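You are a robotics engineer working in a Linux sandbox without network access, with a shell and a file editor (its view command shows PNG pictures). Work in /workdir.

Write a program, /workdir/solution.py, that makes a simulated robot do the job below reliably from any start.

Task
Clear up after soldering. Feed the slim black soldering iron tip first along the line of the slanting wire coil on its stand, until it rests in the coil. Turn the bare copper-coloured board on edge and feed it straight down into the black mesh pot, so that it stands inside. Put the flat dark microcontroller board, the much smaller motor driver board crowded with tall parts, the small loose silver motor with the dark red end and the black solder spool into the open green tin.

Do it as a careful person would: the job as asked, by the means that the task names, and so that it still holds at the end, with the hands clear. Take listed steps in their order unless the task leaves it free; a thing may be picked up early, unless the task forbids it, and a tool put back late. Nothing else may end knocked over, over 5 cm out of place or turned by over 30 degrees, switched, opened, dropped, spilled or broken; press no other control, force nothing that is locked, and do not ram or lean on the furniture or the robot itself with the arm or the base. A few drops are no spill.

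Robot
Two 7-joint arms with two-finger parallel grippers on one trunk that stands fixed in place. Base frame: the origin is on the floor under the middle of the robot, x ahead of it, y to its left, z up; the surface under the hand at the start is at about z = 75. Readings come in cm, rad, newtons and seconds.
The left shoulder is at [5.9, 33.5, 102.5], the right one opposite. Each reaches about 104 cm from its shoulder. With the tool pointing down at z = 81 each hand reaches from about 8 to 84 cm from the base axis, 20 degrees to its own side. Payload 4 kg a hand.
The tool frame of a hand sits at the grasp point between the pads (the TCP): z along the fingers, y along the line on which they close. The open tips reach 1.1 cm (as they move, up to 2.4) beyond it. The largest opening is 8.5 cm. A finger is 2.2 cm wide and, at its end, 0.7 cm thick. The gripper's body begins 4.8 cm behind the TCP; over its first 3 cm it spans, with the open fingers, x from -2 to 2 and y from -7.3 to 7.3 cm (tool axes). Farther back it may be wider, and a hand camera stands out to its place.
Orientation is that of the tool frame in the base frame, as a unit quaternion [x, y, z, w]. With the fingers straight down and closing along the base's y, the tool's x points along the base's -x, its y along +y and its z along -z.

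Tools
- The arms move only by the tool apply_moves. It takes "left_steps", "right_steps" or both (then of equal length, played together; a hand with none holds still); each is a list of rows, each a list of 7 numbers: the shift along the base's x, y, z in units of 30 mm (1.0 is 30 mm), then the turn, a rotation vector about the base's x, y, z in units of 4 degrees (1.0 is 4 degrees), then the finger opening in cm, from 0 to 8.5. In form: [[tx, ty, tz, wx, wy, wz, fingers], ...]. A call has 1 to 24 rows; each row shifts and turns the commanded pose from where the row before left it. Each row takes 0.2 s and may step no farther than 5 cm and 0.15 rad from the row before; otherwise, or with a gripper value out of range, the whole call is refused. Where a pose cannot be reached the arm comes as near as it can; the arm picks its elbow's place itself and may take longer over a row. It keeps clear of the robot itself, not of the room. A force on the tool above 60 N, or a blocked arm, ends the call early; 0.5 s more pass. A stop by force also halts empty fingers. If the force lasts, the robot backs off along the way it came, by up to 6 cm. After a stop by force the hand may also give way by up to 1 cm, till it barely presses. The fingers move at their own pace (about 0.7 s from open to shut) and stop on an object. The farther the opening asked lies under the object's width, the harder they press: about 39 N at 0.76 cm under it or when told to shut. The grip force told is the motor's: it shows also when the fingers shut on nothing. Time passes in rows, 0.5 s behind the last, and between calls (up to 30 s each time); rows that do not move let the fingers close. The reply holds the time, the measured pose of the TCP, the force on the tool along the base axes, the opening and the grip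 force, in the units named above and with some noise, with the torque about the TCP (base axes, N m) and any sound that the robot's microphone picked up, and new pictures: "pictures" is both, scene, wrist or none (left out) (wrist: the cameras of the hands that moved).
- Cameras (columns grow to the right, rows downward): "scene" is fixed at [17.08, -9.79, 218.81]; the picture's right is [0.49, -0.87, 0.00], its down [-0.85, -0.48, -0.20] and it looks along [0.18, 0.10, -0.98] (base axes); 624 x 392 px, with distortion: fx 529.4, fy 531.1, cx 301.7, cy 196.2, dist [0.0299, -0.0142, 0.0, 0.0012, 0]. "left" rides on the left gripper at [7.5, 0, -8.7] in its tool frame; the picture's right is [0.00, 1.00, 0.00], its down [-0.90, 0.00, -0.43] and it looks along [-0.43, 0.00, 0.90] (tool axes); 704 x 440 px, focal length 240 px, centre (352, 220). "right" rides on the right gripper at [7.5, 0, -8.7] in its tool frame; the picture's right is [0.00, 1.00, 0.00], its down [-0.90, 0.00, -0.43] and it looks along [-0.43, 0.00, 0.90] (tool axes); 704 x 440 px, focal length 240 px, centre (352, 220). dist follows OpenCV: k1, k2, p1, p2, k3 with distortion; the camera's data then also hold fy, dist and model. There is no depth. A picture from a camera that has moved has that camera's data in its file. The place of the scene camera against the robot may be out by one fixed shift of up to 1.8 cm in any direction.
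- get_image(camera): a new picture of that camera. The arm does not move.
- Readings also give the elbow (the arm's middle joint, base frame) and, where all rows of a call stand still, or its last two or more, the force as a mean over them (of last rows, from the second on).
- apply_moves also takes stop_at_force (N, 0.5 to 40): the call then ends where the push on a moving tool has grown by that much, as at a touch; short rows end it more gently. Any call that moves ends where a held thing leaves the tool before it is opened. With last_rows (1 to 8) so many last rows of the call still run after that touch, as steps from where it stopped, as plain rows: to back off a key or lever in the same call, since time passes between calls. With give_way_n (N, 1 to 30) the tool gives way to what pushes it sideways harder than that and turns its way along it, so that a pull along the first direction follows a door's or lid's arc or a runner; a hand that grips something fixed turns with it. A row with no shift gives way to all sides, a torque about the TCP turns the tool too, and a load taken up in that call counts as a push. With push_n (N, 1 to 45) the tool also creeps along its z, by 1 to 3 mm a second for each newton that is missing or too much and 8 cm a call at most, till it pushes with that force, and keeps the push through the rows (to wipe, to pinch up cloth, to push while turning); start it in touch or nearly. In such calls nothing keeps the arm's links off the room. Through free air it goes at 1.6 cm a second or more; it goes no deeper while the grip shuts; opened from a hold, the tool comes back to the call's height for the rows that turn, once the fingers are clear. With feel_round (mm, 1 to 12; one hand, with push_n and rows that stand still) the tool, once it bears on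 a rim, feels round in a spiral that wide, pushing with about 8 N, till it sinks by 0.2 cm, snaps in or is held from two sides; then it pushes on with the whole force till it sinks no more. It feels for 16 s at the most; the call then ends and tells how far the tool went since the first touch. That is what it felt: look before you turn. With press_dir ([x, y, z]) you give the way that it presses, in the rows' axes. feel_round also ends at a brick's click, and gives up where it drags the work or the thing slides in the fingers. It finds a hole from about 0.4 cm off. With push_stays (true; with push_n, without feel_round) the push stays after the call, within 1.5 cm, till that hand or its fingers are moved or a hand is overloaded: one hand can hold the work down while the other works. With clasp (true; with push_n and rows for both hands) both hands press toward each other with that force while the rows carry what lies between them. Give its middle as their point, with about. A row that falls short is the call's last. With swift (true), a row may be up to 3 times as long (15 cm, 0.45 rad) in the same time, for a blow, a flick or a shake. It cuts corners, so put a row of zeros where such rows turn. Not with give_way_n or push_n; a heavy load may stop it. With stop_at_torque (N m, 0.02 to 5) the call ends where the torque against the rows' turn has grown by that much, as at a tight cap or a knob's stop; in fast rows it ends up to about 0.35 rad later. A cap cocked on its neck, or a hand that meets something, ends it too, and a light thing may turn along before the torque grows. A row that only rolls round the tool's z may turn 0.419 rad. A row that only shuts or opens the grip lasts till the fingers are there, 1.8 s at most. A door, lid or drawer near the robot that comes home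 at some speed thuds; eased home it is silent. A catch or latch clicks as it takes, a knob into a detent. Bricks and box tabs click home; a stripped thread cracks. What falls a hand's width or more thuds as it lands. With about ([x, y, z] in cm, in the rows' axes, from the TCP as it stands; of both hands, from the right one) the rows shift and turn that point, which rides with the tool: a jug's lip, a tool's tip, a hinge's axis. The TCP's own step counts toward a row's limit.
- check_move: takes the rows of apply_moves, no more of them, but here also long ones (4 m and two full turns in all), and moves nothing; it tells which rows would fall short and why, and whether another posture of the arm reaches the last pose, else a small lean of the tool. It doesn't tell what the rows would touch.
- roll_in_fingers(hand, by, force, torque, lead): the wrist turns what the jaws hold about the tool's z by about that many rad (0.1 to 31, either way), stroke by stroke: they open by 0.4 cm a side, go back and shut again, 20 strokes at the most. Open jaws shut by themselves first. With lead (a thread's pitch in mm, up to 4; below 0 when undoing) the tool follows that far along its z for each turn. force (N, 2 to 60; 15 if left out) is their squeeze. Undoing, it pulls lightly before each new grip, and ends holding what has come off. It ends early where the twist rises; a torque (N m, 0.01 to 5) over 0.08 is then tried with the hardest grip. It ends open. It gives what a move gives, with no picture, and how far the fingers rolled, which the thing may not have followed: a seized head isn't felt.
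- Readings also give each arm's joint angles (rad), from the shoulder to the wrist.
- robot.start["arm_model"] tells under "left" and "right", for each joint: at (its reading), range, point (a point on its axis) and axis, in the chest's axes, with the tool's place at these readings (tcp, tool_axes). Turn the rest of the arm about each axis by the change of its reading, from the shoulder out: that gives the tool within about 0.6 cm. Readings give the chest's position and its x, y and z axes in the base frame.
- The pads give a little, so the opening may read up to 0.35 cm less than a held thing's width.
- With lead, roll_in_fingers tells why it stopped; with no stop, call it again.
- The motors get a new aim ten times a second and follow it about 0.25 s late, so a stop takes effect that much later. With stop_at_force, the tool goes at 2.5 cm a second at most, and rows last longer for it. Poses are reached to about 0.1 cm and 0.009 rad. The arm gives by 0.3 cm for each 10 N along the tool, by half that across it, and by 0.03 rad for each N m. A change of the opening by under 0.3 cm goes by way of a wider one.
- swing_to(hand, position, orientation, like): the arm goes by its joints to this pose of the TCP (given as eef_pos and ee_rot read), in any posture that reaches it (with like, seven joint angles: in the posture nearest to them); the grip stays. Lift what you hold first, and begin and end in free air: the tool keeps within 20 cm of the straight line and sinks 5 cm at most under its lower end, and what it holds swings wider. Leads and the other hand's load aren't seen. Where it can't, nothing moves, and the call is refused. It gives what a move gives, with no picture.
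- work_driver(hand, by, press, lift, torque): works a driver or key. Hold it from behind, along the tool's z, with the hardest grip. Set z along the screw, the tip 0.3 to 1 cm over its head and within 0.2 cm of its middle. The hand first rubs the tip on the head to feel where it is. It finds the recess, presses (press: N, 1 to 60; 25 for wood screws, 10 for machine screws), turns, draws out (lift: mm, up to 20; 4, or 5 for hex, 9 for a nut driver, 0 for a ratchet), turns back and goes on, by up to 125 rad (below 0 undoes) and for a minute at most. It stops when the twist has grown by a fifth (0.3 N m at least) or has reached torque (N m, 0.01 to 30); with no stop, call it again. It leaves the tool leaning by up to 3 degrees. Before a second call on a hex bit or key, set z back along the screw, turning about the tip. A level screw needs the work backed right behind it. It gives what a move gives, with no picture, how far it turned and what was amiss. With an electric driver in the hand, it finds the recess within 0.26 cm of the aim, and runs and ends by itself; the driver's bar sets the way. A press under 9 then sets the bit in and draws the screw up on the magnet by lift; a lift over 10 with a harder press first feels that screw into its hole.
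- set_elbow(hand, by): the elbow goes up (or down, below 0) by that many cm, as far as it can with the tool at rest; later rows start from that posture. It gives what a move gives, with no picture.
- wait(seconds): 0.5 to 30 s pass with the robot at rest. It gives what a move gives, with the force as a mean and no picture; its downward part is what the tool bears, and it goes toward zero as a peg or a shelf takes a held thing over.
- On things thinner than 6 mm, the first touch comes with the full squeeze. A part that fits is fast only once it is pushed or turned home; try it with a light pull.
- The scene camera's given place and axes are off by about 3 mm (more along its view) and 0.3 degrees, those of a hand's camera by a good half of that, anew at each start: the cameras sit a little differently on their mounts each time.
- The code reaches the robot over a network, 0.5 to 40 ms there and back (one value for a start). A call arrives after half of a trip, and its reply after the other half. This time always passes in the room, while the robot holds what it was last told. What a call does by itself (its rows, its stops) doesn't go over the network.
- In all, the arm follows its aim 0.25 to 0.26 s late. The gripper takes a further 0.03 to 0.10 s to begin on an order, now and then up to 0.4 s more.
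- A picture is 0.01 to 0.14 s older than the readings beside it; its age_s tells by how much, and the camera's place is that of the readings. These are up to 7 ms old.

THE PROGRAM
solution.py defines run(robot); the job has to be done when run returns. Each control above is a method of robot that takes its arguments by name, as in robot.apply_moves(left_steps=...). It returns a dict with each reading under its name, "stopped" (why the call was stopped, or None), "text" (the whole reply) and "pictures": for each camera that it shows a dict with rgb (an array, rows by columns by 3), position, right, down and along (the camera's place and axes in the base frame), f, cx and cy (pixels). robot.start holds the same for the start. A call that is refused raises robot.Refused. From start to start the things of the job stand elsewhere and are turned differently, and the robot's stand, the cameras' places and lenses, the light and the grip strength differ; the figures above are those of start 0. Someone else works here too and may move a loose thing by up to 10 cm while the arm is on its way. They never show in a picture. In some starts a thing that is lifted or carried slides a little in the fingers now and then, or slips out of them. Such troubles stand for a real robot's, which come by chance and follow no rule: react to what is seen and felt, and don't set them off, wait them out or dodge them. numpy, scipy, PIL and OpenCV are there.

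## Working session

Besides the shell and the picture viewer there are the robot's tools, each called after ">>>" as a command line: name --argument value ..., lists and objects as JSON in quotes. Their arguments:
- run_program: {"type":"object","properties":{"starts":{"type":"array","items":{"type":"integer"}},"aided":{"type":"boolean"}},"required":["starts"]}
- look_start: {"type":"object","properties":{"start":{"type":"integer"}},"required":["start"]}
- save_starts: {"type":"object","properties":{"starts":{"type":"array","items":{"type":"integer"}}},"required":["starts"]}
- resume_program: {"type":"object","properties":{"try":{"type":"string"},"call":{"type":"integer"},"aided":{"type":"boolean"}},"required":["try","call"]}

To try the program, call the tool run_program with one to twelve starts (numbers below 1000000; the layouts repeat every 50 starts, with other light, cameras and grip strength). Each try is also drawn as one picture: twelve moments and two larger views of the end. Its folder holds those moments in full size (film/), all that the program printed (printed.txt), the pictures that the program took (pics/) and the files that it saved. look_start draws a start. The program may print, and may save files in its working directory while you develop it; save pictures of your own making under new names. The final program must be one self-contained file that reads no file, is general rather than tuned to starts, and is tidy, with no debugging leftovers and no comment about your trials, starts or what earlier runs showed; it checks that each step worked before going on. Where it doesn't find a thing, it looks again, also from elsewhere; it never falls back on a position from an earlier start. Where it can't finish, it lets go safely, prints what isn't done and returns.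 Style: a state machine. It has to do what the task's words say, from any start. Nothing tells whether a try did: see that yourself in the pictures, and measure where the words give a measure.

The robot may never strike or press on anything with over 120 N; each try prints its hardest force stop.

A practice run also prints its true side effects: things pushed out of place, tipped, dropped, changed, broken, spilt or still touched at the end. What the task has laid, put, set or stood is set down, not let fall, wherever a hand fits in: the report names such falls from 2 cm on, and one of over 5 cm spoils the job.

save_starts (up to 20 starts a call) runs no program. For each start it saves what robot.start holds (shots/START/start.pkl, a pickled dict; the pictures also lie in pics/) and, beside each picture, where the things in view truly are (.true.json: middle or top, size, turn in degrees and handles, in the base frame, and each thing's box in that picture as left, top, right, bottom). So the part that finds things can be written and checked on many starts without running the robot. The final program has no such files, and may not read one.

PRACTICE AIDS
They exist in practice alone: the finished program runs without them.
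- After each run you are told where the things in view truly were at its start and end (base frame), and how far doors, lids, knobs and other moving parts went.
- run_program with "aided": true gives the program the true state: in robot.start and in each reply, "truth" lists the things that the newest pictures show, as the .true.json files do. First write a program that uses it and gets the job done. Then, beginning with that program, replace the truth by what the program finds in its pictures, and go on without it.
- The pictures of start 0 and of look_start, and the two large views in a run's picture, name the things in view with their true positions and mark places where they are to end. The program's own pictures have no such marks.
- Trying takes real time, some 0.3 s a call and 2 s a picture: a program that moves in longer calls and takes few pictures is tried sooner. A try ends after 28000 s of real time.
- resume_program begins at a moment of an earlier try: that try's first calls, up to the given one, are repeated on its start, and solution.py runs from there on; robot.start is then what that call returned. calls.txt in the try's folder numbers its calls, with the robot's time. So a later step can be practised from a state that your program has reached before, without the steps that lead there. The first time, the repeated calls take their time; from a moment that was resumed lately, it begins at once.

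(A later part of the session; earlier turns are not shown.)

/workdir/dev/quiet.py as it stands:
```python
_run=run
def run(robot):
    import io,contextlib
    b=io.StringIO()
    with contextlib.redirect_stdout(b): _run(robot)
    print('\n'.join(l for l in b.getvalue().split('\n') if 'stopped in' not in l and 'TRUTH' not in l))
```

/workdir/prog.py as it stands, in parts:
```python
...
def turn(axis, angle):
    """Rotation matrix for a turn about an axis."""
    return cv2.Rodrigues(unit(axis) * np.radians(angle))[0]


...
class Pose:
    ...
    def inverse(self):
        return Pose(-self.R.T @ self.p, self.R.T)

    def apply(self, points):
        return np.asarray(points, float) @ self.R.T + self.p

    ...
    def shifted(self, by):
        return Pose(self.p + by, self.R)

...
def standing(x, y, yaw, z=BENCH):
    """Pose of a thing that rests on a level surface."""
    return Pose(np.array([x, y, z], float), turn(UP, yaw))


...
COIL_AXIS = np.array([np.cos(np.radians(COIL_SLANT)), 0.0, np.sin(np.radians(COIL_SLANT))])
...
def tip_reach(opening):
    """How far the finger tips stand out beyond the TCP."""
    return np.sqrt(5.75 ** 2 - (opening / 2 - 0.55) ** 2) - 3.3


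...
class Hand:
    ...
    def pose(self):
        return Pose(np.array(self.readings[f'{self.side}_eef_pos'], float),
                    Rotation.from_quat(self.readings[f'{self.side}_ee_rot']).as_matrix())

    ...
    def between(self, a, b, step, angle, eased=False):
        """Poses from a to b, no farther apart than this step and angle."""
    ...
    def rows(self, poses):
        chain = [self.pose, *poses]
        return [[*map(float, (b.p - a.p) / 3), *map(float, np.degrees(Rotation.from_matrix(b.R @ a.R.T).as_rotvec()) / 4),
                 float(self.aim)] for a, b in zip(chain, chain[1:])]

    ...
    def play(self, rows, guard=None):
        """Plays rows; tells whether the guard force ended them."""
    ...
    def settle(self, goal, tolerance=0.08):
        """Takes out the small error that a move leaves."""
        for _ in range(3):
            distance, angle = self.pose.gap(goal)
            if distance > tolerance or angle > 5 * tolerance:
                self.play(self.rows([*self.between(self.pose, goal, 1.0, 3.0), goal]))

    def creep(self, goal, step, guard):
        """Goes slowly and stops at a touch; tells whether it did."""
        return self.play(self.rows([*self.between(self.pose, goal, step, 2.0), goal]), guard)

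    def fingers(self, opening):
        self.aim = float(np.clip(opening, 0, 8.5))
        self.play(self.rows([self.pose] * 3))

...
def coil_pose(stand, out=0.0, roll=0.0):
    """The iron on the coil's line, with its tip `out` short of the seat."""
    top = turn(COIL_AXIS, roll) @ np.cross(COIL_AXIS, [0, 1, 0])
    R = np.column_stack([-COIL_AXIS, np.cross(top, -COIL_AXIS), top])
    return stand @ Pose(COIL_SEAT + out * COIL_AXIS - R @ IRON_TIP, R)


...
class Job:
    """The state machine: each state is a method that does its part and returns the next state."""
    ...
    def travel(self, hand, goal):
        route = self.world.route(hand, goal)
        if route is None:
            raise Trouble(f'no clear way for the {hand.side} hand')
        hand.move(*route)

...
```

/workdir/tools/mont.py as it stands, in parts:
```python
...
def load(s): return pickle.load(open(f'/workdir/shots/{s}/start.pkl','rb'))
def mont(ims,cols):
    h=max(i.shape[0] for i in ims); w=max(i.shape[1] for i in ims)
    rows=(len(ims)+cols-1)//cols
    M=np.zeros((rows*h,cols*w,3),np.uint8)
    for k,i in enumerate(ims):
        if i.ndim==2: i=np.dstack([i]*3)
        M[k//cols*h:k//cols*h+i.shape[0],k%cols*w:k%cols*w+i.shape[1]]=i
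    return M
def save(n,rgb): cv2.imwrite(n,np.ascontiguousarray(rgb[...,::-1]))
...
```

```bash
cd /workdir; ls start0/pics shots | head -70; ls runs/015_start0 runs/021_start2; python3 -c "
import json,glob
f=sorted(glob.glob('shots/0/pics/*.true.json'))
print(f)
for x in json.load(open([k for k in f if 'scene' in k][0])) if isinstance(json.load(open(f[0])),list) else json.load(open([k for k in f if 'scene' in k][0])).items(): print(x)
" | cut -c1-3000; cat tools/eye.py | head -50; ls v | tail -30
```

```text
shots:
0
1
10
11
12
13
14
15
16
17
18
19
2
20
21
22
23
24
25
26
27
28
29
3
30
31
32
33
34
35
36
37
38
39
4
5
6
7
8
9

start0/pics:
000_left.json
000_left.png
000_right.json
000_right.png
000_scene.json
000_scene.png
runs/015_start0:
calls.txt
clutter.pkl
film
film.png
log00.pkl
log01.pkl
log02.pkl
pics
printed.txt
solution.py

runs/021_start2:
calls.txt
film
film.png
log00.pkl
printed.txt
snaps.pkl
solution.py
['shots/0/pics/000_left.true.json', 'shots/0/pics/000_right.true.json', 'shots/0/pics/000_scene.true.json']
('time_s', 0.0)
('things', [{'name': 'cordless soldering iron', 'centre': [38.8, -8.8, 75.6], 'size': [1.2, 1.2, 12.4], 'yaw': -90.0, 'tilt': 90, 'foot_top_z': [74.8, 76.4], 'box': [323, 217, 346, 256]}, {'name': 'iron stand coil', 'top': [57.0, -6.0, 76.2], 'size': [1.3, 1.3], 'yaw': -90.0}, {'name': 'copper perfboard', 'centre': [50.0, -6.9, 75.1], 'size': [5.0, 6.6, 0.2], 'yaw': -171.0, 'tilt': 0, 'foot_top_z': [75.0, 75.2], 'box': [335, 185, 361, 209]}, {'name': 'pen pot', 'top': [56.5, -43.3, 75.4], 'size': [5.5, 5.5], 'yaw': 31.0}, {'name': 'microcontroller board', 'centre': [40.2, -16.8, 75.7], 'size': [5.6, 6.9, 1.4], 'yaw': 108.0, 'tilt': 0, 'foot_top_z': [75.0, 76.4], 'box': [352, 232, 377, 261]}, {'name': 'battery tin', 'top': [50.0, 22.0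, 75.4], 'size': [16.4, 12.4], 'yaw': -90.0}, {'name': 'motor driver board', 'centre': [65.6, 15.9, 76.4], 'size': [4.4, 2.4, 2.7], 'yaw': 176.0, 'tilt': 0, 'foot_top_z': [75.0, 77.7], 'box': [299, 105, 312, 120]}, {'name': 'small brushed motor', 'centre': [38.8, 19.0, 76.2], 'size': [2.4, 2.7, 2.4], 'yaw': 21.0, 'tilt': 0, 'foot_top_z': [75.0, 77.4], 'box': [240, 181, 254, 191]}, {'name': 'solder spool', 'centre': [37.3, 36.8, 76.7], 'size': [4.4, 4.4, 3.4], 'yaw': 97.0, 'tilt': 0, 'foot_top_z': [75.0, 78.4], 'box': [182, 152, 199, 169]}, {'name': 'battery tin', 'centre': [50.0, 22.0, 77.5], 'size': [17.0, 13.0, 5.0], 'yaw': -90.0, 'tilt': 0, 'foot_top_z': [75.0, 80.0], 'box': [220, 118, 296, 181]}, {'name': 'iron stand', 'centre': [57.0, -8.0, 78.2], 'size': [6.2, 3.0, 6.4], 'yaw': -90.0, 'tilt': 0, 'foot_top_z': [75.0, 81.4], 'box': [353, 169, 374, 185]}, {'name': 'clockwise propeller', 'centre': [84.1, 33.4, 98.0], 'size': [16.8, 15.7, 2.6], 'yaw': -90.0, 'tilt': 0, 'foot_top_z': [96.6, 99.3], 'box': [281, -6, 296, 29]}, {'name': 'front right motor', 'centre': [84.1, 33.4, 94.8], 'moves': 'turns', 'axis': [0.0, 0.0, 1.0], 'pivot': [84.1, 33.4, 94.6], 'now': -0.0, 'shut_open': [0.0, 360.0], 'box': [277, -6, 288, 3]}, {'name': 'round data plug', 'centre': [74.2, 8.2, 77.1], 'size': [1.2, 1.2, 3.1], 'yaw': -14.0, 'tilt': 90, 'foot_top_z': [76.5, 77.7], 'box': [338, 93, 349, 103]}, {'name': 'pitch stick', 'centre': [82.8, 12.5, 82.2], 'handles': [[82.8, 12.5, 82.5]], 'moves': 'turns', 'axis': [0.24, 0.97, 0.0], 'pivot': [82.8, 12.5, 79.7], 'now': 0.0, 'shut_open': [0.0, 24.0]}, {'name': 'broken propeller', 'centre': [76.3, 31.0, 75.3], 'size': [8.3, 2.6, 0.5], 'yaw': 121.0, 'tilt': 3, 'foot_top_z': [74.9, 75.6], 'box': [271, 54, 289, 62]}])
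import numpy as np,time,sys,os,pickle
from tools.dat import *
from prog import *
TR={'tin':'battery tin','board':'copper perfboard','pot':'pen pot','stand':'iron stand','iron':'cordless soldering iron','controller':'microcontroller board','driver':'motor driver board','motor':'small brushed motor','spool':'solder spool'}
def tpose(T,n):
    t=T[TR[n]]; return t['centre'][0],t['centre'][1],t['yaw']+(90 if n=='iron' else 0)
def err(m,T):
    x,y,a=tpose(T,m.model.name); return np.hypot(m.pose.p[0]-x,m.pose.p[1]-y),(wrap(m.pose.yaw-a,m.model.period) if m.model.period else 0)
I=Pose(np.zeros(3))
np.set_printoptions(precision=2,suppress=True,linewidth=200)
def load_in(s): return s['load'] and Load(MODELS[s['load'][0]],Pose(*s['load'][1:3]),s['load'][3])
def view(s,L):
    last=[x for x in L if x['cam']==s['cam']][-1]
    return View(s['pic'],Pose(*last['mount']),last['colour'],s['width'],load_in(s))
a.png
b.png
cal0.pkl
```

View /workdir/start0/pics/000_scene.png

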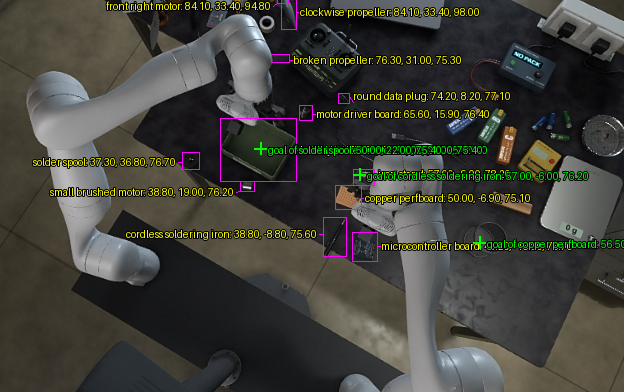

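```bash
cd /workdir; cat tools/mont.py; python3 -c "
from tools.eye import *
L=log('015_start2')
for i,s in enumerate(L): print(i,s['n'],s['tag'],s['cam'],s['subject'],bool(s['load']),end=' | ')
print()
L=log('015_start0')
for i,s in enumerate(L): print(i,s['n'],s['tag'],s['cam'],s['subject'],bool(s['load']),end=' | ')
" | cut -c1-9000 | sed 's/[0-9]* [0-9]* survey [a-z]* None False | //g'
```

```text
import sys,pickle,cv2,numpy as np
def load(s): return pickle.load(open(f'/workdir/shots/{s}/start.pkl','rb'))
def mont(ims,cols):
    h=max(i.shape[0] for i in ims); w=max(i.shape[1] for i in ims)
    rows=(len(ims)+cols-1)//cols
    M=np.zeros((rows*h,cols*w,3),np.uint8)
    for k,i in enumerate(ims):
        if i.ndim==2: i=np.dstack([i]*3)
        M[k//cols*h:k//cols*h+i.shape[0],k%cols*w:k%cols*w+i.shape[1]]=i
    return M
def save(n,rgb): cv2.imwrite(n,np.ascontiguousarray(rgb[...,::-1]))
if __name__=='__main__':
    ims=[]
    for s in sys.argv[2:]:
        d=load(int(s))
        for c in ['scene','right','left']:
            im=d['pictures'][c]['rgb'].copy(); cv2.putText(im,f'{s} {c}',(5,15),0,0.5,(255,255,0)); ims.append(im)
    save(sys.argv[1],mont(ims,3))
40 101 take_iron left iron False | 41 104 take_iron left iron False | 42 107 take_iron left iron False | 43 110 take_iron left iron False | 44 112 take_iron left iron False | 45 115 take_iron left iron False | 46 117 take_iron left iron False | 47 134 feed_iron left iron True | 48 136 feed_iron left iron True | 49 140 feed_iron left iron True | 50 143 feed_iron left iron True | 51 146 feed_iron left iron True | 52 149 feed_iron left iron True | 53 152 feed_iron left iron True | 54 155 feed_iron left iron True | 55 158 feed_iron left iron True | 56 161 feed_iron left iron True | 57 173 take_iron left iron False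 | 58 176 take_iron left iron False | 59 179 take_iron left iron False | 60 182 take_iron left iron False | 61 184 take_iron left iron False | 62 188 take_iron left iron False | 63 192 take_iron left iron False | 64 194 take_iron left iron False | 65 197 take_iron left iron False | 66 200 take_iron left iron False | 67 203 take_iron left iron False | 68 206 take_iron left iron False | 69 209 take_iron left iron False | 70 212 take_iron left iron False | 71 215 take_iron left iron False | 72 218 take_iron left iron False | 73 221 take_iron left iron False | 74 223 take_iron left iron False | 75 226 take_iron left iron False | 76 229 take_iron left iron False | 77 232 take_iron left iron False | 78 235 take_iron left iron False | 79 239 take_iron left iron False | 80 243 take_iron left iron False | 81 245 take_iron left iron False | 82 249 take_iron left iron False | 83 253 take_iron left iron False | 84 255 take_iron left iron False | 85 258 take_iron left iron False | 86 261 take_iron left iron False | 87 264 take_iron left iron False | 88 267 take_iron left iron False | 89 271 take_iron left iron False | 90 275 take_iron left iron False | 91 279 take_iron left iron False | 92 283 take_iron left iron False | 93 286 take_iron left iron False | 94 289 take_iron left iron False | 95 292 take_iron left iron False | 96 295 take_iron left iron False | 97 298 take_iron left iron False | 98 301 take_iron left iron False | 99 304 take_iron left iron False | 100 306 take_iron left iron False | 101 309 take_iron left iron False | 102 313 take_iron left iron False | 103 316 take_iron left iron False | 104 319 take_iron left iron False | 105 322 take_iron left iron False | 106 325 take_iron left iron False | 107 327 take_iron left iron False | 108 331 take_iron left iron False | 109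 335 take_iron left iron False | 110 338 take_iron left iron False | 111 340 take_iron left iron False | 112 343 take_iron left iron False | 113 346 take_board left board False | 114 348 take_board left board False | 115 351 take_board left board False | 116 355 take_board left board False | 117 357 take_board left board False | 118 359 take_board left board False | 119 364 take_board right board False | 120 367 take_board right board False | 121 372 take_board left board False | 122 374 take_board left board False | 123 384 take_board left board False | 124 387 take_board left board False | 125 389 take_board left board False | 126 405 hand_over left board True | 127 409 hand_over right board False | 128 415 hand_over left board False | 129 421 feed_board right board True | 130 427 check_board right board False | 131 432 take_part left controller False | 132 434 take_part left controller False | 133 444 place_part left controller True | 134 453 check_part left controller False | 135 458 take_part right driver False | 136 463 take_part left motor False | 137 465 take_part left motor False | 138 475 place_part left motor True | 139 482 check_part left motor False | 
40 103 take_iron left iron False | 41 106 take_iron left iron False | 42 109 take_iron left iron False | 43 112 take_iron left iron False | 44 114 take_iron left iron False | 45 128 recover left iron False | 46 130 recover left iron False | 47 132 recover left iron False | 48 135 recover left iron False | 49 138 recover left iron False | 50 141 take_iron left iron False | 51 144 take_iron left iron False | 52 147 take_iron left iron False | 53 151 take_iron left iron False | 54 155 take_iron left iron False | 55 159 take_iron left iron False | 56 163 take_iron left iron False | 57 167 take_iron left iron False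 | 58 171 take_iron left iron False | 59 174 take_iron left iron False | 60 177 take_iron left iron False | 61 180 take_iron left iron False | 62 184 take_iron left iron False | 63 188 take_iron left iron False | 64 192 take_iron left iron False | 65 196 take_iron left iron False | 66 198 take_iron left iron False | 67 211 feed_iron left iron True | 68 213 feed_iron left iron True | 69 217 feed_iron left iron True | 70 220 feed_iron left iron True | 71 225 feed_iron left iron True | 72 227 feed_iron left iron True | 73 229 feed_iron left iron True | 74 232 feed_iron left iron True | 75 235 feed_iron left iron True | 76 239 feed_iron left iron True | 77 242 feed_iron left iron True | 78 245 feed_iron left iron True | 79 248 feed_iron left iron True | 80 260 recover left iron False | 81 262 recover left iron False | 82 264 recover left iron False | 83 266 recover left iron False | 84 268 recover left iron False | 85 270 recover left iron False | 86 272 recover left iron False | 87 274 recover left iron False | 88 276 recover left iron False | 89 278 recover left iron False | 90 280 recover left iron False | 91 282 recover left iron False | 92 284 recover left iron False | 93 286 recover left iron False | 94 288 recover left iron False | 95 290 recover left iron False | 96 295 recover right iron False | 97 297 recover right iron False | 98 299 recover right iron False | 99 301 recover right iron False | 100 303 recover right iron False | 101 305 recover right iron False | 102 307 recover right iron False | 103 309 recover right iron False | 104 311 recover right iron False | 105 313 recover right iron False | 106 315 recover right iron False | 107 317 recover right iron False | 108 319 recover right iron False | 109 321 recover right iron False | 110 323 recover right iron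 False | 111 325 recover right iron False | 112 330 recover left iron False | 113 333 recover left iron False | 114 336 take_iron left iron False | 115 339 take_iron left iron False | 116 342 take_iron left iron False | 117 346 take_iron left iron False | 118 348 take_iron left iron False | 119 366 feed_iron left iron True | 120 369 feed_iron left iron True | 121 372 check_iron left iron False | 122 376 check_iron left iron False | 123 379 take_board left board False | 124 381 take_board left board False | 125 391 take_board left board False | 126 394 take_board left board False | 127 396 take_board left board False | 128 408 hand_over left board True | 129 411 hand_over right board False | 130 418 hand_over left board False | 131 425 feed_board right board True | 132 435 check_board right board False | 133 440 take_part left controller False | 134 442 take_part left controller False | 135 455 place_part left controller True | 136 463 check_part left controller False | 137 468 take_part right driver False | 138 471 take_part right driver False | 139 474 take_part right driver False | 140 477 take_part right driver False | 141 480 take_part right driver False | 142 483 take_part right driver False | 143 486 take_part right driver False | 144 489 take_part right driver False | 145 492 take_part right driver False | 146 495 take_part right driver False | 147 498 take_part right driver False | 148 501 take_part right driver False | 149 504 take_part right driver False | 150 507 take_part right driver False | 151 510 take_part right driver False | 152 513 take_part right driver False | 153 516 take_part right driver False | 154 519 take_part right driver False | 155 522 take_part right driver False | 156 525 take_part right driver False | 157 528 take_part right driver False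 | 158 531 take_part right driver False | 159 534 take_part right driver False | 160 537 take_part right driver False | 161 540 take_part right driver False | 162 543 take_part right driver False | 163 546 take_part right driver False | 164 549 take_part right driver False | 165 552 take_part right driver False | 166 555 take_part right driver False | 167 558 take_part right driver False | 168 561 take_part right driver False | 169 564 take_part right driver False | 170 567 take_part right driver False | 171 570 take_part right driver False | 172 575 take_part left motor False | 173 577 take_part left motor False | 174 586 recover left motor False | 175 588 recover left motor False | 176 590 recover left motor False | 177 593 recover left motor False | 178 596 recover left motor False | 179 599 take_part left motor False | 180 601 take_part left motor False | 181 612 place_part left motor True | 182 621 check_part left motor False | 183 624 take_part left spool False | 184 626 take_part left spool False | 185 637 recover left spool False | 186 639 recover left spool False | 187 641 recover left spool False | 188 644 recover left spool False | 189 647 recover left spool False | 190 650 take_part left spool False | 191 652 take_part left spool False | 192 663 place_part left spool True | 193 670 check_part left spool False | 
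```

```bash
cd /workdir; python3 -c "
from tools.eye import *
L=log('015_start0')
def g(i):
    im=L[i]['pic']['rgb']; im=(255*(im/255.)**0.6).astype(np.uint8); return tag(im,str(i)+L[i]['tag'])
save('v/a.png',mont([g(i) for i in (116,118,119,120,121,122)],2))
"
```

```text
(no output)
```

View /workdir/v/a.png

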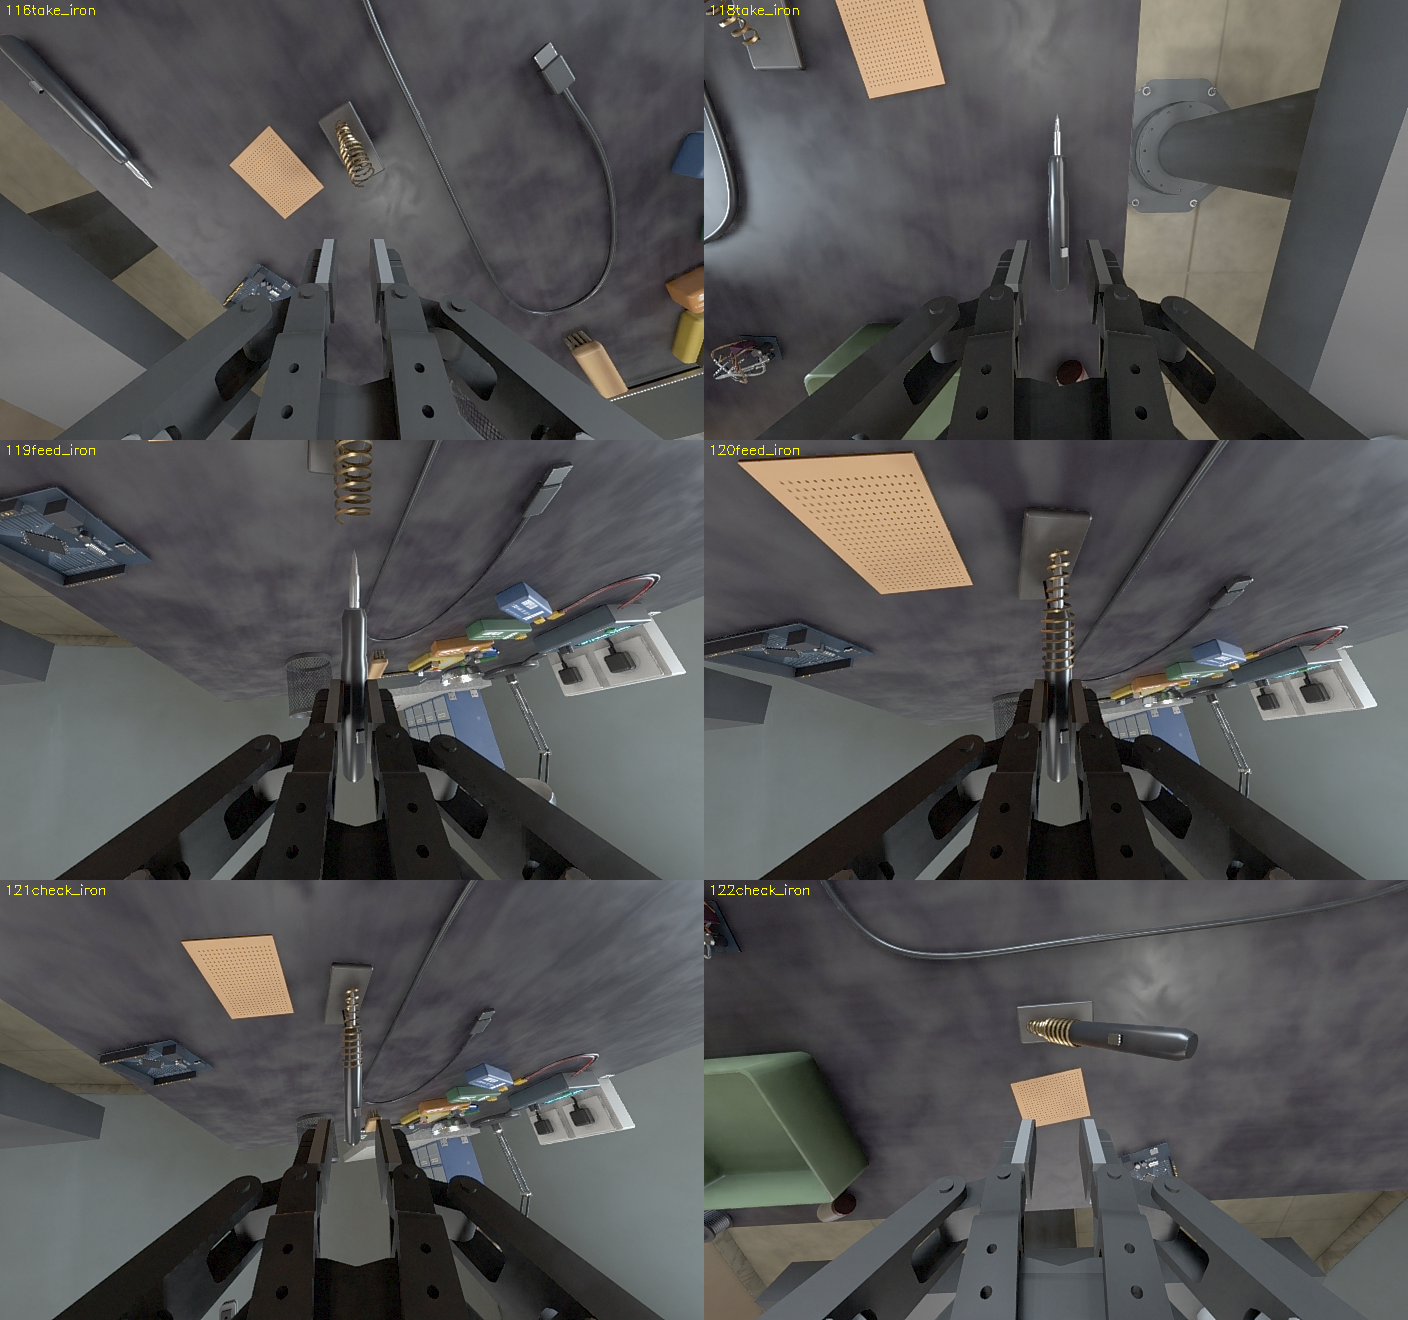

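```bash
cd /workdir; cat > dev/x_coil.py <<'EOF'
def x(self):
    hand=self.left; T=self.robot.truth; rng=np.random.default_rng(SEED); S=[standing(57,-8,-90)]
    hand.fingers(0)
    SH=np.array([3.5,0,0.6])
    def tool(a,b,h,tilt=0):
        c=coil_pose(S[0],h+2.95,0); sh=c.apply(SH)+c.R[:,1]*a+c.R[:,2]*b; R=c.R@turn([0,1,0],-tilt)
        return Pose(sh-R@SH,R)@hand.load.pose.inverse()
    def rel():
        t=T['iron stand']; c0=coil_pose(standing(*t['centre'][:2],t['yaw']),2.95,0)
        d=((hand.pose@hand.load.pose).apply(SH)-c0.apply(SH))@c0.R
        return np.array([d[1],d[2],-d[0]]).round(2)
    def path(keys,step=0.1):
        out=[]
        for p,q in zip(keys,keys[1:]):
            p,q=np.array(p,float),np.array(q,float); n=int(np.ceil(max(np.linalg.norm((q-p)[:3])/step,abs(q[3]-p[3])/2,1)))
            out+=[tool(*(p+(q-p)*k/n)) for k in range(1,n+1)]
        return out
    self.travel(hand,tool(0,0,4.5)); hand.settle(tool(0,0,3.5)); hand.creep(tool(0,0,0.6),0.3,3)
    res={}
    for trial in range(TRIALS):
        name=list(VARIANTS)[trial%len(VARIANTS)]; a,b=rng.uniform(-1,1,2)*(AERR,BERR)
        keys=[np.add(k,(a,b,0,0)) for k in VARIANTS[name]]
        hand.play(hand.rows([*hand.between(hand.pose,tool(*keys[0]),0.3,3),tool(*keys[0])]))
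        t=T['iron stand']; s0=np.array([*t['centre'][:2],t['yaw']])
        stop=hand.play(hand.rows(path(keys)),GUARD); r1=rel()
        if not stop: hand.creep(tool(keys[-1][0],keys[-1][1],-1.6),0.25,GUARD)
        r=rel(); t=T['iron stand']; s1=np.array([*t['centre'][:2],t['yaw']])
        res.setdefault(name,[]).append((round(a*100),round(b*100),int(r[2]<-1.0),np.round((s1-s0)*(10,10,1)).astype(int).tolist(),np.round(r1*100).astype(int).tolist(),T['cordless soldering iron']['tilt']))
        S[0]=standing(*s1)
        hand.play(hand.rows(hand.between(hand.pose,hand.pose.shifted(S[0].R@COIL_AXIS*(0.7-r[2])),0.3,3)))
        t=T['iron stand']; S[0]=standing(*t['centre'][:2],t['yaw'])
        c=hand.pose@hand.load.pose; off=T['cordless soldering iron']['tilt']-np.degrees(np.arccos(abs(c.R[2,0])))
        if abs(off)>1.2:
            piv=np.array([0,0,tip_reach(1.2)-0.6]); best=None
            for sg in (1,-1):
                R=turn([0,1,0],sg*off); P=Pose(piv-R@piv,R)@hand.load.pose; e=abs(T['cordless soldering iron']['tilt']-np.degrees(np.arccos(abs((hand.pose@P).R[2,0]))))
                if best is None or e<best[0]: best=e,P
            hand.load=replace(hand.load,pose=best[1]); print('slid',trial,round(off,1),((hand.pose@hand.load.pose).apply([0,0,0.6])-T['cordless soldering iron']['centre']).round(2))
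    for k,v in res.items():
        print(k,sum(e[2] for e in v),'/',len(v))
        for e in sorted(v,key=lambda e:abs(e[0])): print('  ',str(e).replace(' ',''))
    print('stand',T['iron stand']['centre'],T['iron stand']['yaw'])
    return None
Job.x=x
EOF
cat > dev/p1.py <<'EOF'
SEED=1;TRIALS=32;AERR=0.18;BERR=0.12;GUARD=8
VARIANTS={
'flat':[(0,.25,.4,0),(0,.25,0,0),(0,-.15,-.2,0),(0,-.15,-.7,0)],
't8':[(0,.2,.4,8),(0,.2,0,8),(0,-.2,-.2,8),(0,-.2,-.7,0)],
't8v':[(0,.2,.4,8),(0,.2,0,8),(0,-.3,-.7,8),(0,-.3,-1.0,0)],
't12':[(0,.1,.4,12),(0,.1,0,12),(0,-.25,-.25,12),(0,-.25,-.8,0)],
}
EOF
python3 -m tools.res runs/015_start2 127 x dev/x_coil.py dev/p1.py dev/quiet.py; python3 - <<'EOF'
import sys; sys.path.insert(0,'/workdir')
from prog import *
c=coil_pose(standing(57,-8,-90),2.95,0); print(c.R.round(2)); print((c.R@turn([0,1,0],-8)).round(2))
EOF
```

```text
resume runs/015_start2 127 x
[[-0.   -1.   -0.  ]
 [ 0.57 -0.    0.82]
 [-0.82  0.    0.57]]
[[-0.   -1.   -0.  ]
 [ 0.68 -0.    0.73]
 [-0.73  0.    0.68]]
```

>>> resume_program --try "015_start2" --call 127 --aided true

```text
start 2: the program ran to its end; ended at 426 s after 120 calls; force stops 0; side effects: iron stand was pushed out of place; soldering iron is still touched; picture: runs/022_start2/film.png
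truly, at the start (base frame, cm): cordless soldering iron middle [38.8, -8.8, 75.6], turned -90.0 degrees; iron stand coil top [57.0, -6.0, 76.2], turned -90.0 degrees; copper perfboard middle [52.7, -24.1, 75.1], turned -108.0 degrees; pen pot top [39.1, -47.6, 75.4], turned 168.0 degrees; microcontroller board middle [46.4, -0.7, 75.7], turned -123.0 degrees; battery tin top [46.8, 22.3, 75.4], turned 130.0 degrees; motor driver board middle [56.8, 3.8, 76.4], turned 168.0 degrees; small brushed motor middle [40.3, 49.3, 76.2], turned -19.0 degrees; solder spool middle [53.5, 52.3, 76.7], turned -167.0 degrees; iron stand middle [57.0, -8.0, 78.2], turned -90.0 degrees; battery tin middle [46.8, 22.3, 77.5], turned 130.0 degrees; anticlockwise propeller middle [63.9, 58.5, 98.0], turned -90.0 degrees; front left motor middle [63.9, 58.5, 94.8], turned to 0.0 degrees (shut 0.0, open 360.0); data cable middle [67.6, -16.2, 75.3]; clockwise propeller middle [84.1, 33.4, 98.0], turned -90.0 degrees; pen pot middle [39.1, -47.6, 79.9], turned 168.0 degrees
truly, at the end (base frame, cm): cordless soldering iron middle [56.7, -3.7, 84.0], turned 19.0 degrees; copper perfboard middle [52.7, -24.1, 75.1], turned -108.0 degrees; pen pot top [39.1, -47.6, 75.4], turned 168.0 degrees; microcontroller board middle [46.4, -0.7, 75.7], turned -123.0 degrees; battery tin top [46.8, 22.3, 75.4], turned 130.0 degrees; motor driver board middle [56.7, 5.2, 76.4], turned 178.0 degrees; solder spool middle [53.5, 52.3, 76.7], turned -167.0 degrees; iron stand middle [56.8, 0.8, 78.2], turned -92.0 degrees; data cable middle [67.6, -16.2, 75.3]; usb plug middle [72.3, -11.2, 75.4], turned 17.0 degrees; round data plug middle [74.2, 8.2, 77.1], turned -14.0 degrees; pen pot middle [39.1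, -47.6, 79.9], turned 168.0 degrees; battery tin middle [46.8, 22.3, 77.5], turned 130.0 degrees; roll gimbal middle [82.8, 12.5, 79.8], turned to -0.0 degrees (shut 0.0, open 24.0); radio transmitter middle [82.8, 17.7, 77.9], turned -14.0 degrees; antenna middle [88.8, 15.3, 83.9], turned to 0.0 degrees (shut 0.0, open 90.0)
truly, parts that move: front left motor turns from 0 (shut) to 360 (open) degrees: 0 at the start, 0 to 0 on the way, 0 at the end; roll gimbal turns from 0 (shut) to 24 (open) degrees: -0 at the start, -0 to -0 on the way, -0 at the end; antenna turns from 0 (shut) to 90 (open) degrees: 0 at the start, 0 to 0 on the way, 0 at the end
   [128] fingers left 0.00 w1.15 g31.4 F[0.2, 0.5, 0.1] p[37.36 -8.67 80.62] z[ 0.17  0.   -0.99] az1
slid 8 1.8 [0.01 0.03 0.01]
slid 18 1.7 [ 0.    0.05 -0.01]
slid 21 1.5 [-0.05  0.02 -0.1 ]
slid 22 2.1 [-0.02  0.02 -0.04]
slid 27 2.0 [-0.03  0.04 -0.12]
slid 31 2.1 [-0.   -0.   -0.12]
flat 2 / 8
   (0,11,0,[0,1,0],[-10,2,-6],35)
   (2,-11,1,[-1,-3,0],[-4,-9,-78],35)
   (4,7,1,[0,0,0],[4,-10,-79],36)
   (5,8,0,[-1,1,0],[-9,-5,-5],35)
   (-13,-2,0,[0,2,1],[-11,-20,-7],36)
   (-13,8,0,[-1,2,0],[-13,-24,-16],36)
   (13,9,0,[0,3,0],[6,-19,-48],35)
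   (17,5,0,[-1,2,0],[6,-18,-2],35)
t8 1 / 8
   (1,-5,0,[0,2,-1],[-2,-55,-11],37)
   (3,-6,0,[1,1,1],[-2,-38,-6],38)
   (4,10,0,[0,5,-1],[-12,-51,-12],36)
   (7,7,0,[0,5,0],[-4,-64,-12],36)
   (9,1,0,[0,1,0],[4,-45,-8],35)
   (-11,-6,1,[0,-4,1],[1,4,-88],35)
   (-13,11,0,[1,7,0],[1,-44,-10],35)
   (14,-1,0,[-1,2,0],[8,-51,-15],35)
t8v 1 / 8
   (-6,7,0,[0,2,-1],[6,-59,-2],43)
   (-7,-2,0,[1,0,-2],[-4,-13,-41],42)
   (-8,-12,0,[0,4,-1],[-10,-64,-7],43)
   (9,-5,0,[0,-1,-1],[1,-5,-42],43)
   (-11,7,0,[0,3,-1],[2,-77,-9],39)
   (-12,11,0,[-1,-3,-1],[-6,-10,-40],43)
   (12,0,1,[0,-3,0],[1,-20,-112],36)
   (-17,1,0,[1,2,0],[-7,-65,-2],44)
t12 1 / 8
   (0,6,0,[-1,4,0],[-1,-57,-10],36)
   (-1,12,0,[-1,0,0],[3,-48,-8],35)
   (1,-9,0,[-1,0,1],[-2,-57,-8],36)
   (-1,-11,1,[0,-3,1],[-3,1,-114],35)
   (5,5,0,[0,4,0],[-2,-69,-16],37)
   (-7,-1,0,[-1,3,0],[-7,-51,-10],36)
   (-11,-10,0,[-1,3,0],[0,-73,-12],37)
   (12,-2,0,[-1,2,0],[3,-51,-7],37)
stand [56.8, 0.8, 78.2] -92.0
END copper perfboard [52.7, -24.1, 75.1] -108.0 0
END cordless soldering iron [56.7, -3.7, 84.0] 19.0 37
setbacks {} done 0
```

```bash
cd /workdir; python3 - <<'EOF'
s=open('dev/x_coil.py').read()
s=s.replace("""        t=T['iron stand']; S[0]=standing(*t['centre'][:2],t['yaw'])
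        c=hand""","""        t=T['iron stand']; S[0]=standing(*t['centre'][:2],t['yaw'])
        if abs(t['centre'][1]+8)>0.5:
            dy=-8-t['centre'][1]; p=tool(0,0,0.9); hand.play(hand.rows([*hand.between(hand.pose,p,0.3,3),*hand.between(p,p.shifted([0,dy+0.4*np.sign(dy),0]),0.2,3)]))
            t=T['iron stand']; S[0]=standing(*t['centre'][:2],t['yaw'])
        c=hand""")
open('dev/x_coil.py','w').write(s)
EOF
cat > dev/p1.py <<'EOF'
SEED=2;TRIALS=36;AERR=0.18;BERR=0.12;GUARD=8
def yz(y,z,t,a=0): return (a,.819*y+.574*z,-.574*y+.819*z,t)
VARIANTS={
'd4':[yz(-.5,.85,4),yz(.25,.3,4),yz(.6,-.27,4),yz(.65,-.35,0)],
'd6':[yz(-.6,.85,6),yz(.15,.3,6),yz(.5,-.27,6),yz(.55,-.35,0)],
'd8':[yz(-.7,.85,8),yz(.05,.3,8),yz(.4,-.27,8),yz(.45,-.35,0)],
'd6w':[yz(-.6,.85,6),yz(.15,.3,6),yz(.2,.2,6,.15),yz(.25,.1,6,-.15),yz(.3,.05,6,.15),yz(.35,0,6,-.15),yz(.38,-.05,6,.15),yz(.42,-.1,6,-.15),yz(.5,-.27,6),yz(.55,-.35,0)],
}
EOF
python3 -m tools.res runs/015_start2 127 x dev/x_coil.py dev/p1.py dev/quiet.py
```

```text
resume runs/015_start2 127 x
```

>>> resume_program --try "015_start2" --call 127 --aided true

```text
start 2: the program ran to its end; ended at 638 s after 189 calls; force stops 0; side effects: soldering iron is still touched; picture: runs/023_start2/film.png
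truly, at the start (base frame, cm): cordless soldering iron middle [38.8, -8.8, 75.6], turned -90.0 degrees; iron stand coil top [57.0, -6.0, 76.2], turned -90.0 degrees; copper perfboard middle [52.7, -24.1, 75.1], turned -108.0 degrees; pen pot top [39.1, -47.6, 75.4], turned 168.0 degrees; microcontroller board middle [46.4, -0.7, 75.7], turned -123.0 degrees; battery tin top [46.8, 22.3, 75.4], turned 130.0 degrees; motor driver board middle [56.8, 3.8, 76.4], turned 168.0 degrees; small brushed motor middle [40.3, 49.3, 76.2], turned -19.0 degrees; solder spool middle [53.5, 52.3, 76.7], turned -167.0 degrees; iron stand middle [57.0, -8.0, 78.2], turned -90.0 degrees; battery tin middle [46.8, 22.3, 77.5], turned 130.0 degrees; anticlockwise propeller middle [63.9, 58.5, 98.0], turned -90.0 degrees; front left motor middle [63.9, 58.5, 94.8], turned to 0.0 degrees (shut 0.0, open 360.0); data cable middle [67.6, -16.2, 75.3]; clockwise propeller middle [84.1, 33.4, 98.0], turned -90.0 degrees; pen pot middle [39.1, -47.6, 79.9], turned 168.0 degrees
truly, at the end (base frame, cm): cordless soldering iron middle [56.6, -12.3, 84.4], turned 21.0 degrees; iron stand coil top [56.2, -5.8, 76.2], turned -87.0 degrees; copper perfboard middle [52.7, -24.1, 75.1], turned -108.0 degrees; pen pot top [39.1, -47.6, 75.4], turned 168.0 degrees; microcontroller board middle [46.4, -0.7, 75.7], turned -123.0 degrees; motor driver board middle [56.8, 3.8, 76.4], turned 168.0 degrees; small brushed motor middle [40.3, 49.3, 76.2], turned -19.0 degrees; solder spool middle [53.5, 52.3, 76.7], turned -167.0 degrees; iron power switch middle [55.9, -14.3, 86.6], slid to 0.0 (shut 0.0, open 0.6); iron stand middle [56.3, -7.8, 78.2], turned -87.0 degrees; data cable middle [67.6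, -16.2, 75.3]; usb plug middle [72.3, -11.2, 75.4], turned 17.0 degrees; pen pot middle [39.1, -47.6, 79.9], turned 168.0 degrees; round data plug middle [74.2, 8.2, 77.1], turned -14.0 degrees; battery pack middle [85.0, -24.5, 76.4], turned -26.0 degrees; roll gimbal middle [82.8, 12.5, 79.8], turned to -0.0 degrees (shut 0.0, open 24.0)
truly, parts that move: front left motor turns from 0 (shut) to 360 (open) degrees: 0 at the start, 0 to 0 on the way, 0 at the end; roll gimbal turns from 0 (shut) to 24 (open) degrees: -0 at the start, -0 to -0 on the way, -0 at the end; iron power switch slides from 0 (shut) to 6 (open) mm: 0 at the start, 0 to 0 on the way, 0 at the end
   [128] fingers left 0.00 w1.15 g31.4 F[0.2, 0.5, 0.1] p[37.36 -8.67 80.62] z[ 0.17  0.   -0.99] az1
d4 7 / 9
   (3,6,1,[-1,5,1],[-2,-3,-47],35)
   (6,8,1,[-1,7,-1],[0,-8,-48],35)
   (-7,10,0,[1,8,1],[1,-8,-27],35)
   (-8,4,1,[1,6,1],[-1,-9,-20],35)
   (-9,-5,1,[0,4,1],[8,-2,-60],35)
   (14,3,1,[-1,5,0],[2,-13,-42],35)
   (-14,-11,0,[1,5,0],[-7,-22,-3],37)
   (17,4,1,[-2,5,0],[2,-6,-52],35)
   (-17,8,1,[1,6,0],[-1,-10,-35],35)
d6 7 / 9
   (-1,5,1,[1,5,1],[4,-6,-35],35)
   (2,-8,1,[0,3,0],[5,-3,-62],35)
   (-3,-7,0,[0,4,0],[3,-9,-39],35)
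   (-4,-8,1,[1,3,1],[5,-6,-55],35)
   (5,-2,1,[-1,4,0],[2,-9,-33],35)
   (7,-1,1,[-1,6,-1],[1,-7,-41],35)
   (11,-10,1,[-1,2,1],[-1,-1,-57],35)
   (12,0,1,[-1,3,-1],[1,-12,-35],35)
   (-14,-1,0,[0,10,1],[-12,-50,-6],36)
d8 7 / 9
   (0,3,1,[-1,3,0],[5,-13,-36],35)
   (1,2,1,[0,4,0],[4,-8,-43],35)
   (-2,4,0,[0,5,1],[6,-5,-35],35)
   (4,5,1,[0,4,1],[-3,-4,-64],35)
   (-6,0,1,[0,3,0],[-3,-6,-49],35)
   (7,-4,1,[-1,3,-1],[4,-5,-49],35)
   (-12,-8,1,[1,2,1],[-1,-4,-56],36)
   (-14,-9,0,[1,5,0],[-13,-15,-4],35)
   (14,8,1,[-1,3,1],[4,-4,-45],35)
d6w 7 / 9
   (0,10,1,[0,5,0],[7,-7,-36],36)
   (1,-7,1,[0,3,0],[1,-7,-60],36)
   (-3,3,1,[0,4,0],[-4,-2,-43],35)
   (-4,11,1,[1,6,0],[4,-13,-33],36)
   (4,-9,1,[-1,2,0],[3,-6,-46],35)
   (-11,-11,1,[1,3,1],[0,-5,-51],35)
   (-11,9,0,[2,9,-1],[11,-17,-4],35)
   (13,-1,1,[-1,2,0],[2,-3,-40],35)
   (14,7,0,[-1,6,0],[6,-1,-38],35)
stand [56.3, -7.8, 78.2] -87.0
END copper perfboard [52.7, -24.1, 75.1] -108.0 0
END cordless soldering iron [56.6, -12.3, 84.4] 21.0 35
setbacks {} done 0
```

```bash
cd /workdir; cat > dev/x_coil2.py <<'EOF'
def x(self):
    hand=self.left; T=self.robot.truth; rng=np.random.default_rng(SEED); S=[standing(57,-8,-90)]; E=np.zeros(4)
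    hand.fingers(0)
    SH=np.array([3.5,0,0.6])
    def tool(y,z,tilt=0,err=1):
        e=E*err; c=coil_pose(S[0],2.95,0); sh=c.apply(SH)+S[0].R@[-(y+e[1]),e[0],z+e[2]]; R=c.R@turn([0,1,0],-tilt-e[3])
        return Pose(sh-R@SH,R)@hand.load.pose.inverse()
    def Z(): return round(float((hand.pose@hand.load.pose).apply(SH)[2]-coil_pose(S[0],2.95,0).apply(SH)[2]),2)
    def go(keys,step,guard):
        chain=[hand.pose,*[tool(*k) for k in keys]]
        return hand.play(hand.rows([p for a,b in zip(chain,chain[1:]) for p in hand.between(a,b,step,2)]),guard)
    self.travel(hand,tool(-2.6,3.7)); hand.settle(tool(-2.1,3))
    for trial in range(TRIALS):
        E[:]=rng.uniform(-1,1,4)*ERR; out=[]; t=T['iron stand']; s0=np.array([*t['centre'][:2],t['yaw']])
        go([(-2.1,3.0)],0.5,5)
        for attempt in range(6):
            ft=FINAL[(trial+attempt)%len(FINAL)]
            s1=go([(-1.4,2.0,0),(-0.7,1.2,6)] if not attempt else [(-0.3,1.2,6),(-2.0,1.2,6),(-0.7,1.2,6)],0.3,5)
            s2=go([(1.05,-0.3,6)],0.12,4); z2=Z()
            y=float((coil_pose(S[0],2.95,0).apply(SH)-(hand.pose@hand.load.pose).apply(SH))@S[0].R[:,0])-E[1]; z=z2-E[2]
            go([(y,z+0.05,ft)],0.12,None)
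            s3=go([(y+0.7*(z+1.3),-1.3,ft)],0.15,4); z3=Z()
            out.append(f'{"!"*s1}{ft}:{z2}{"*"*s2},{z3}')
            if not s3: break
        t=T['iron stand']; s1=np.array([*t['centre'][:2],t['yaw']])
        print(np.round(E*(100,100,100,1)).astype(int),len(out),np.round((s1-s0)*(10,10,1)).astype(int),T['cordless soldering iron']['tilt'],*out)
        hand.play(hand.rows(hand.between(hand.pose,hand.pose.shifted(S[0].R@COIL_AXIS*(1.2-Z())/0.819),0.3,3)))
        t=T['iron stand']; S[0]=standing(*t['centre'][:2],t['yaw']); dy=-8-t['centre'][1]
        go([(-0.84+dy+0.5*np.sign(dy),1.2,0,0)],0.3,None)
        t=T['iron stand']; S[0]=standing(*t['centre'][:2],t['yaw'])
        go([(-0.84,1.2,0,0),(-2.1,3,0,0)],0.4,None)
        t=T['iron stand']; S[0]=standing(*t['centre'][:2],t['yaw'])
        c=hand.pose@hand.load.pose; off=T['cordless soldering iron']['tilt']-np.degrees(np.arccos(abs(c.R[2,0])))
        if abs(off)>1.2:
            piv=np.array([0,0,tip_reach(1.2)-0.6]); best=None
            for sg in (1,-1):
                R=turn([0,1,0],sg*off); P=Pose(piv-R@piv,R)@hand.load.pose; e=abs(T['cordless soldering iron']['tilt']-np.degrees(np.arccos(abs((hand.pose@P).R[2,0]))))
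                if best is None or e<best[0]: best=e,P
            hand.load=replace(hand.load,pose=best[1]); print('slid',trial,round(off,1),((hand.pose@hand.load.pose).apply([0,0,0.6])-T['cordless soldering iron']['centre']).round(2))
    print('stand',T['iron stand']['centre'],T['iron stand']['yaw'])
    return None
Job.x=x
SEED=3;TRIALS=30;ERR=(0.25,0.25,0.25,1.5);FINAL=(0,2,-2)
EOF
python3 -m tools.res runs/015_start2 127 x dev/x_coil2.py dev/quiet.py
```

```text
resume runs/015_start2 127 x
```

>>> resume_program --try "015_start2" --call 127 --aided true

```text
start 2: the program ran to its end; ended at 1273 s after 423 calls; force stops 0; side effects: soldering iron is still touched; picture: runs/024_start2/film.png
truly, at the start (base frame, cm): cordless soldering iron middle [38.8, -8.8, 75.6], turned -90.0 degrees; iron stand coil top [57.0, -6.0, 76.2], turned -90.0 degrees; copper perfboard middle [52.7, -24.1, 75.1], turned -108.0 degrees; pen pot top [39.1, -47.6, 75.4], turned 168.0 degrees; microcontroller board middle [46.4, -0.7, 75.7], turned -123.0 degrees; battery tin top [46.8, 22.3, 75.4], turned 130.0 degrees; motor driver board middle [56.8, 3.8, 76.4], turned 168.0 degrees; small brushed motor middle [40.3, 49.3, 76.2], turned -19.0 degrees; solder spool middle [53.5, 52.3, 76.7], turned -167.0 degrees; iron stand middle [57.0, -8.0, 78.2], turned -90.0 degrees; battery tin middle [46.8, 22.3, 77.5], turned 130.0 degrees; anticlockwise propeller middle [63.9, 58.5, 98.0], turned -90.0 degrees; front left motor middle [63.9, 58.5, 94.8], turned to 0.0 degrees (shut 0.0, open 360.0); data cable middle [67.6, -16.2, 75.3]; clockwise propeller middle [84.1, 33.4, 98.0], turned -90.0 degrees; pen pot middle [39.1, -47.6, 79.9], turned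 168.0 degrees
truly, at the end (base frame, cm): cordless soldering iron middle [54.1, -13.0, 86.7], turned -1.0 degrees; iron stand coil top [56.4, -5.9, 76.2], turned -109.0 degrees; copper perfboard middle [52.7, -24.1, 75.1], turned -108.0 degrees; pen pot top [39.1, -47.6, 75.4], turned 168.0 degrees; microcontroller board middle [46.4, -0.7, 75.7], turned -123.0 degrees; motor driver board middle [56.8, 3.8, 76.4], turned 168.0 degrees; small brushed motor middle [40.3, 49.3, 76.2], turned -19.0 degrees; solder spool middle [53.5, 52.3, 76.7], turned -167.0 degrees; iron power switch middle [52.6, -14.6, 88.9], slid to 0.0 (shut 0.0, open 0.6); iron stand middle [55.8, -7.8, 78.2], turned -109.0 degrees; data cable middle [67.6, -16.2, 75.3]; usb plug middle [72.3, -11.2, 75.4], turned 17.0 degrees; pen pot middle [39.1, -47.6, 79.9], turned 168.0 degrees; round data plug middle [74.2, 8.2, 77.1], turned -14.0 degrees; battery pack middle [85.0, -24.5, 76.4], turned -26.0 degrees; battery tin middle [46.8, 22.3, 77.5], turned 130.0 degrees
truly, parts that move: front left motor turns from 0 (shut) to 360 (open) degrees: 0 at the start, 0 to 0 on the way, 0 at the end; roll gimbal turns from 0 (shut) to 24 (open) degrees: -0 at the start, -0 to -0 on the way, -0 at the end; iron power switch slides from 0 (shut) to 6 (open) mm: 0 at the start, 0 to 0 on the way, 0 at the end
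   [128] fingers left 0.00 w1.15 g31.4 F[0.2, 0.5, 0.1] p[37.36 -8.67 80.62] z[ 0.17  0.   -0.99] az1
[-21 -13  15   0] 1 [-2  8  0] 35 0:-0.28,-1.16
[-20  -3  -1  -1] 6 [-2 10 -1] 34 2:-0.11*,-0.12 -2:-0.04*,-0.36 0:-0.29,-0.37 2:-0.25,-0.37 -2:-0.21,-0.37 0:-0.23,-0.4
[ 12 -19  -5   0] 3 [1 7 0] 37 -2:-0.06*,-0.36 0:-0.04*,-0.32 2:-0.32,-1.29
[-3  4 12  1] 1 [ 0  9 -1] 36 0:-0.32,-1.15
[-11   7  10  -1] 1 [ 1 11  1] 37 2:0.01,-1.15
[-25  24 -10  -1] 1 [-2  9  0] 33 -2:-0.38,-1.44
[20  4 -1  1] 1 [2 8 0] 36 0:-0.32,-1.36
[-23  10  -6  -1] 6 [-1 11 -1] 34 2:-0.07*,-0.39 -2:0.04*,-0.18 0:-0.26,-0.36 2:-0.26,-0.39 -2:-0.0*,-0.24 0:-0.03*,-0.16
[  8  22 -15   0] 2 [ 2 10 -1] 36 -2:-0.34,-0.39 0:-0.34,-1.52
[-10  12  11  -1] 2 [ 1 10 -1] 37 0:-0.16,-0.36 2:-0.38,-1.21
[16  8  9  1] 1 [ 3 10 -1] 38 2:-0.33,-1.23
[-4 13 19 -1] 6 [ 1 12  0] 36 -2:-0.01,-0.07 0:-0.27,-0.41 2:0.08,-0.06 -2:-0.09,-0.19 0:0.08,-0.37 2:-0.0,-1.02
[17 -5 -1 -1] 2 [ 3 10 -1] 36 0:-0.37,-0.39 2:-0.3,-1.14
[ 10 -10  19  -1] 6 [ 3 11 -1] 35 2:0.07,-0.05 -2:0.04,-0.39 0:-0.19,-0.36 2:0.06,-0.05 -2:-0.09,-0.4 0:-0.11,-0.98
[ 3 -5  6 -1] 3 [ 2  7 -1] 37 -2:0.05,-0.28 0:-0.08*,-0.16 2:-0.03,-1.31
[-16  12  13   0] 2 [ 0  8 -1] 38 0:-0.12,-0.16 2:-0.26,-1.25
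[ 21 -15  18  -1] 1 [ 5 10  0] 36 2:0.04,-1.03
[23  6  5  1] 2 [5 8 0] 37 -2:-0.38,-0.39 0:-0.35,-1.3
[ 14  14 -22   0] 1 [3 8 1] 35 0:-0.39,-1.57
[-21 -15 -14   1] 3 [0 6 0] 37 2:-0.37,-0.38 -2:-0.37*,-0.36 0:-0.38,-1.52
[-19 -10   0   1] 2 [ 1  9 -1] 37 -2:-0.03*,-0.08 0:-0.21,-1.29
[ 23  10 -14   0] 1 [ 4 10  0] 36 0:-0.34,-1.42
[ 10 -22   9   0] 1 [ 3  9 -1] 37 2:-0.08,-1.27
[4 8 8 0] 3 [ 3 10 -1] 38 -2:-0.07*,-0.37 0:-0.05,-0.21 2:-0.28,-1.21
[  3 -15   0  -1] 2 [3 9 1] 36 0:-0.38,-0.38 2:-0.18,-1.22
[-1  2 14  0] 4 [ 3 10  0] 37 2:-0.25,-0.11 -2:0.01,-0.24 0:-0.16,-0.24 2:0.02,-1.15
[-24   1 -15   1] 2 [ 0 10 -1] 36 -2:-0.38,-0.38 0:-0.34,-1.37
[-6 -6 20  0] 2 [ 3 12 -1] 37 0:-0.06,-0.46 2:0.04,-1.03
[-8 -8 -1 -1] 4 [ 1  8 -1] 36 2:-0.11*,-0.18 -2:-0.33,-0.39 0:-0.23,-0.41 2:-0.33,-1.3
[ 2 21  3  1] 2 [ 5 11 -1] 36 -2:-0.12,-0.18 0:-0.09,-1.22
stand [55.8, -7.8, 78.2] -109.0
END copper perfboard [52.7, -24.1, 75.1] -108.0 0
END cordless soldering iron [54.1, -13.0, 86.7] -1.0 35
setbacks {} done 0
```

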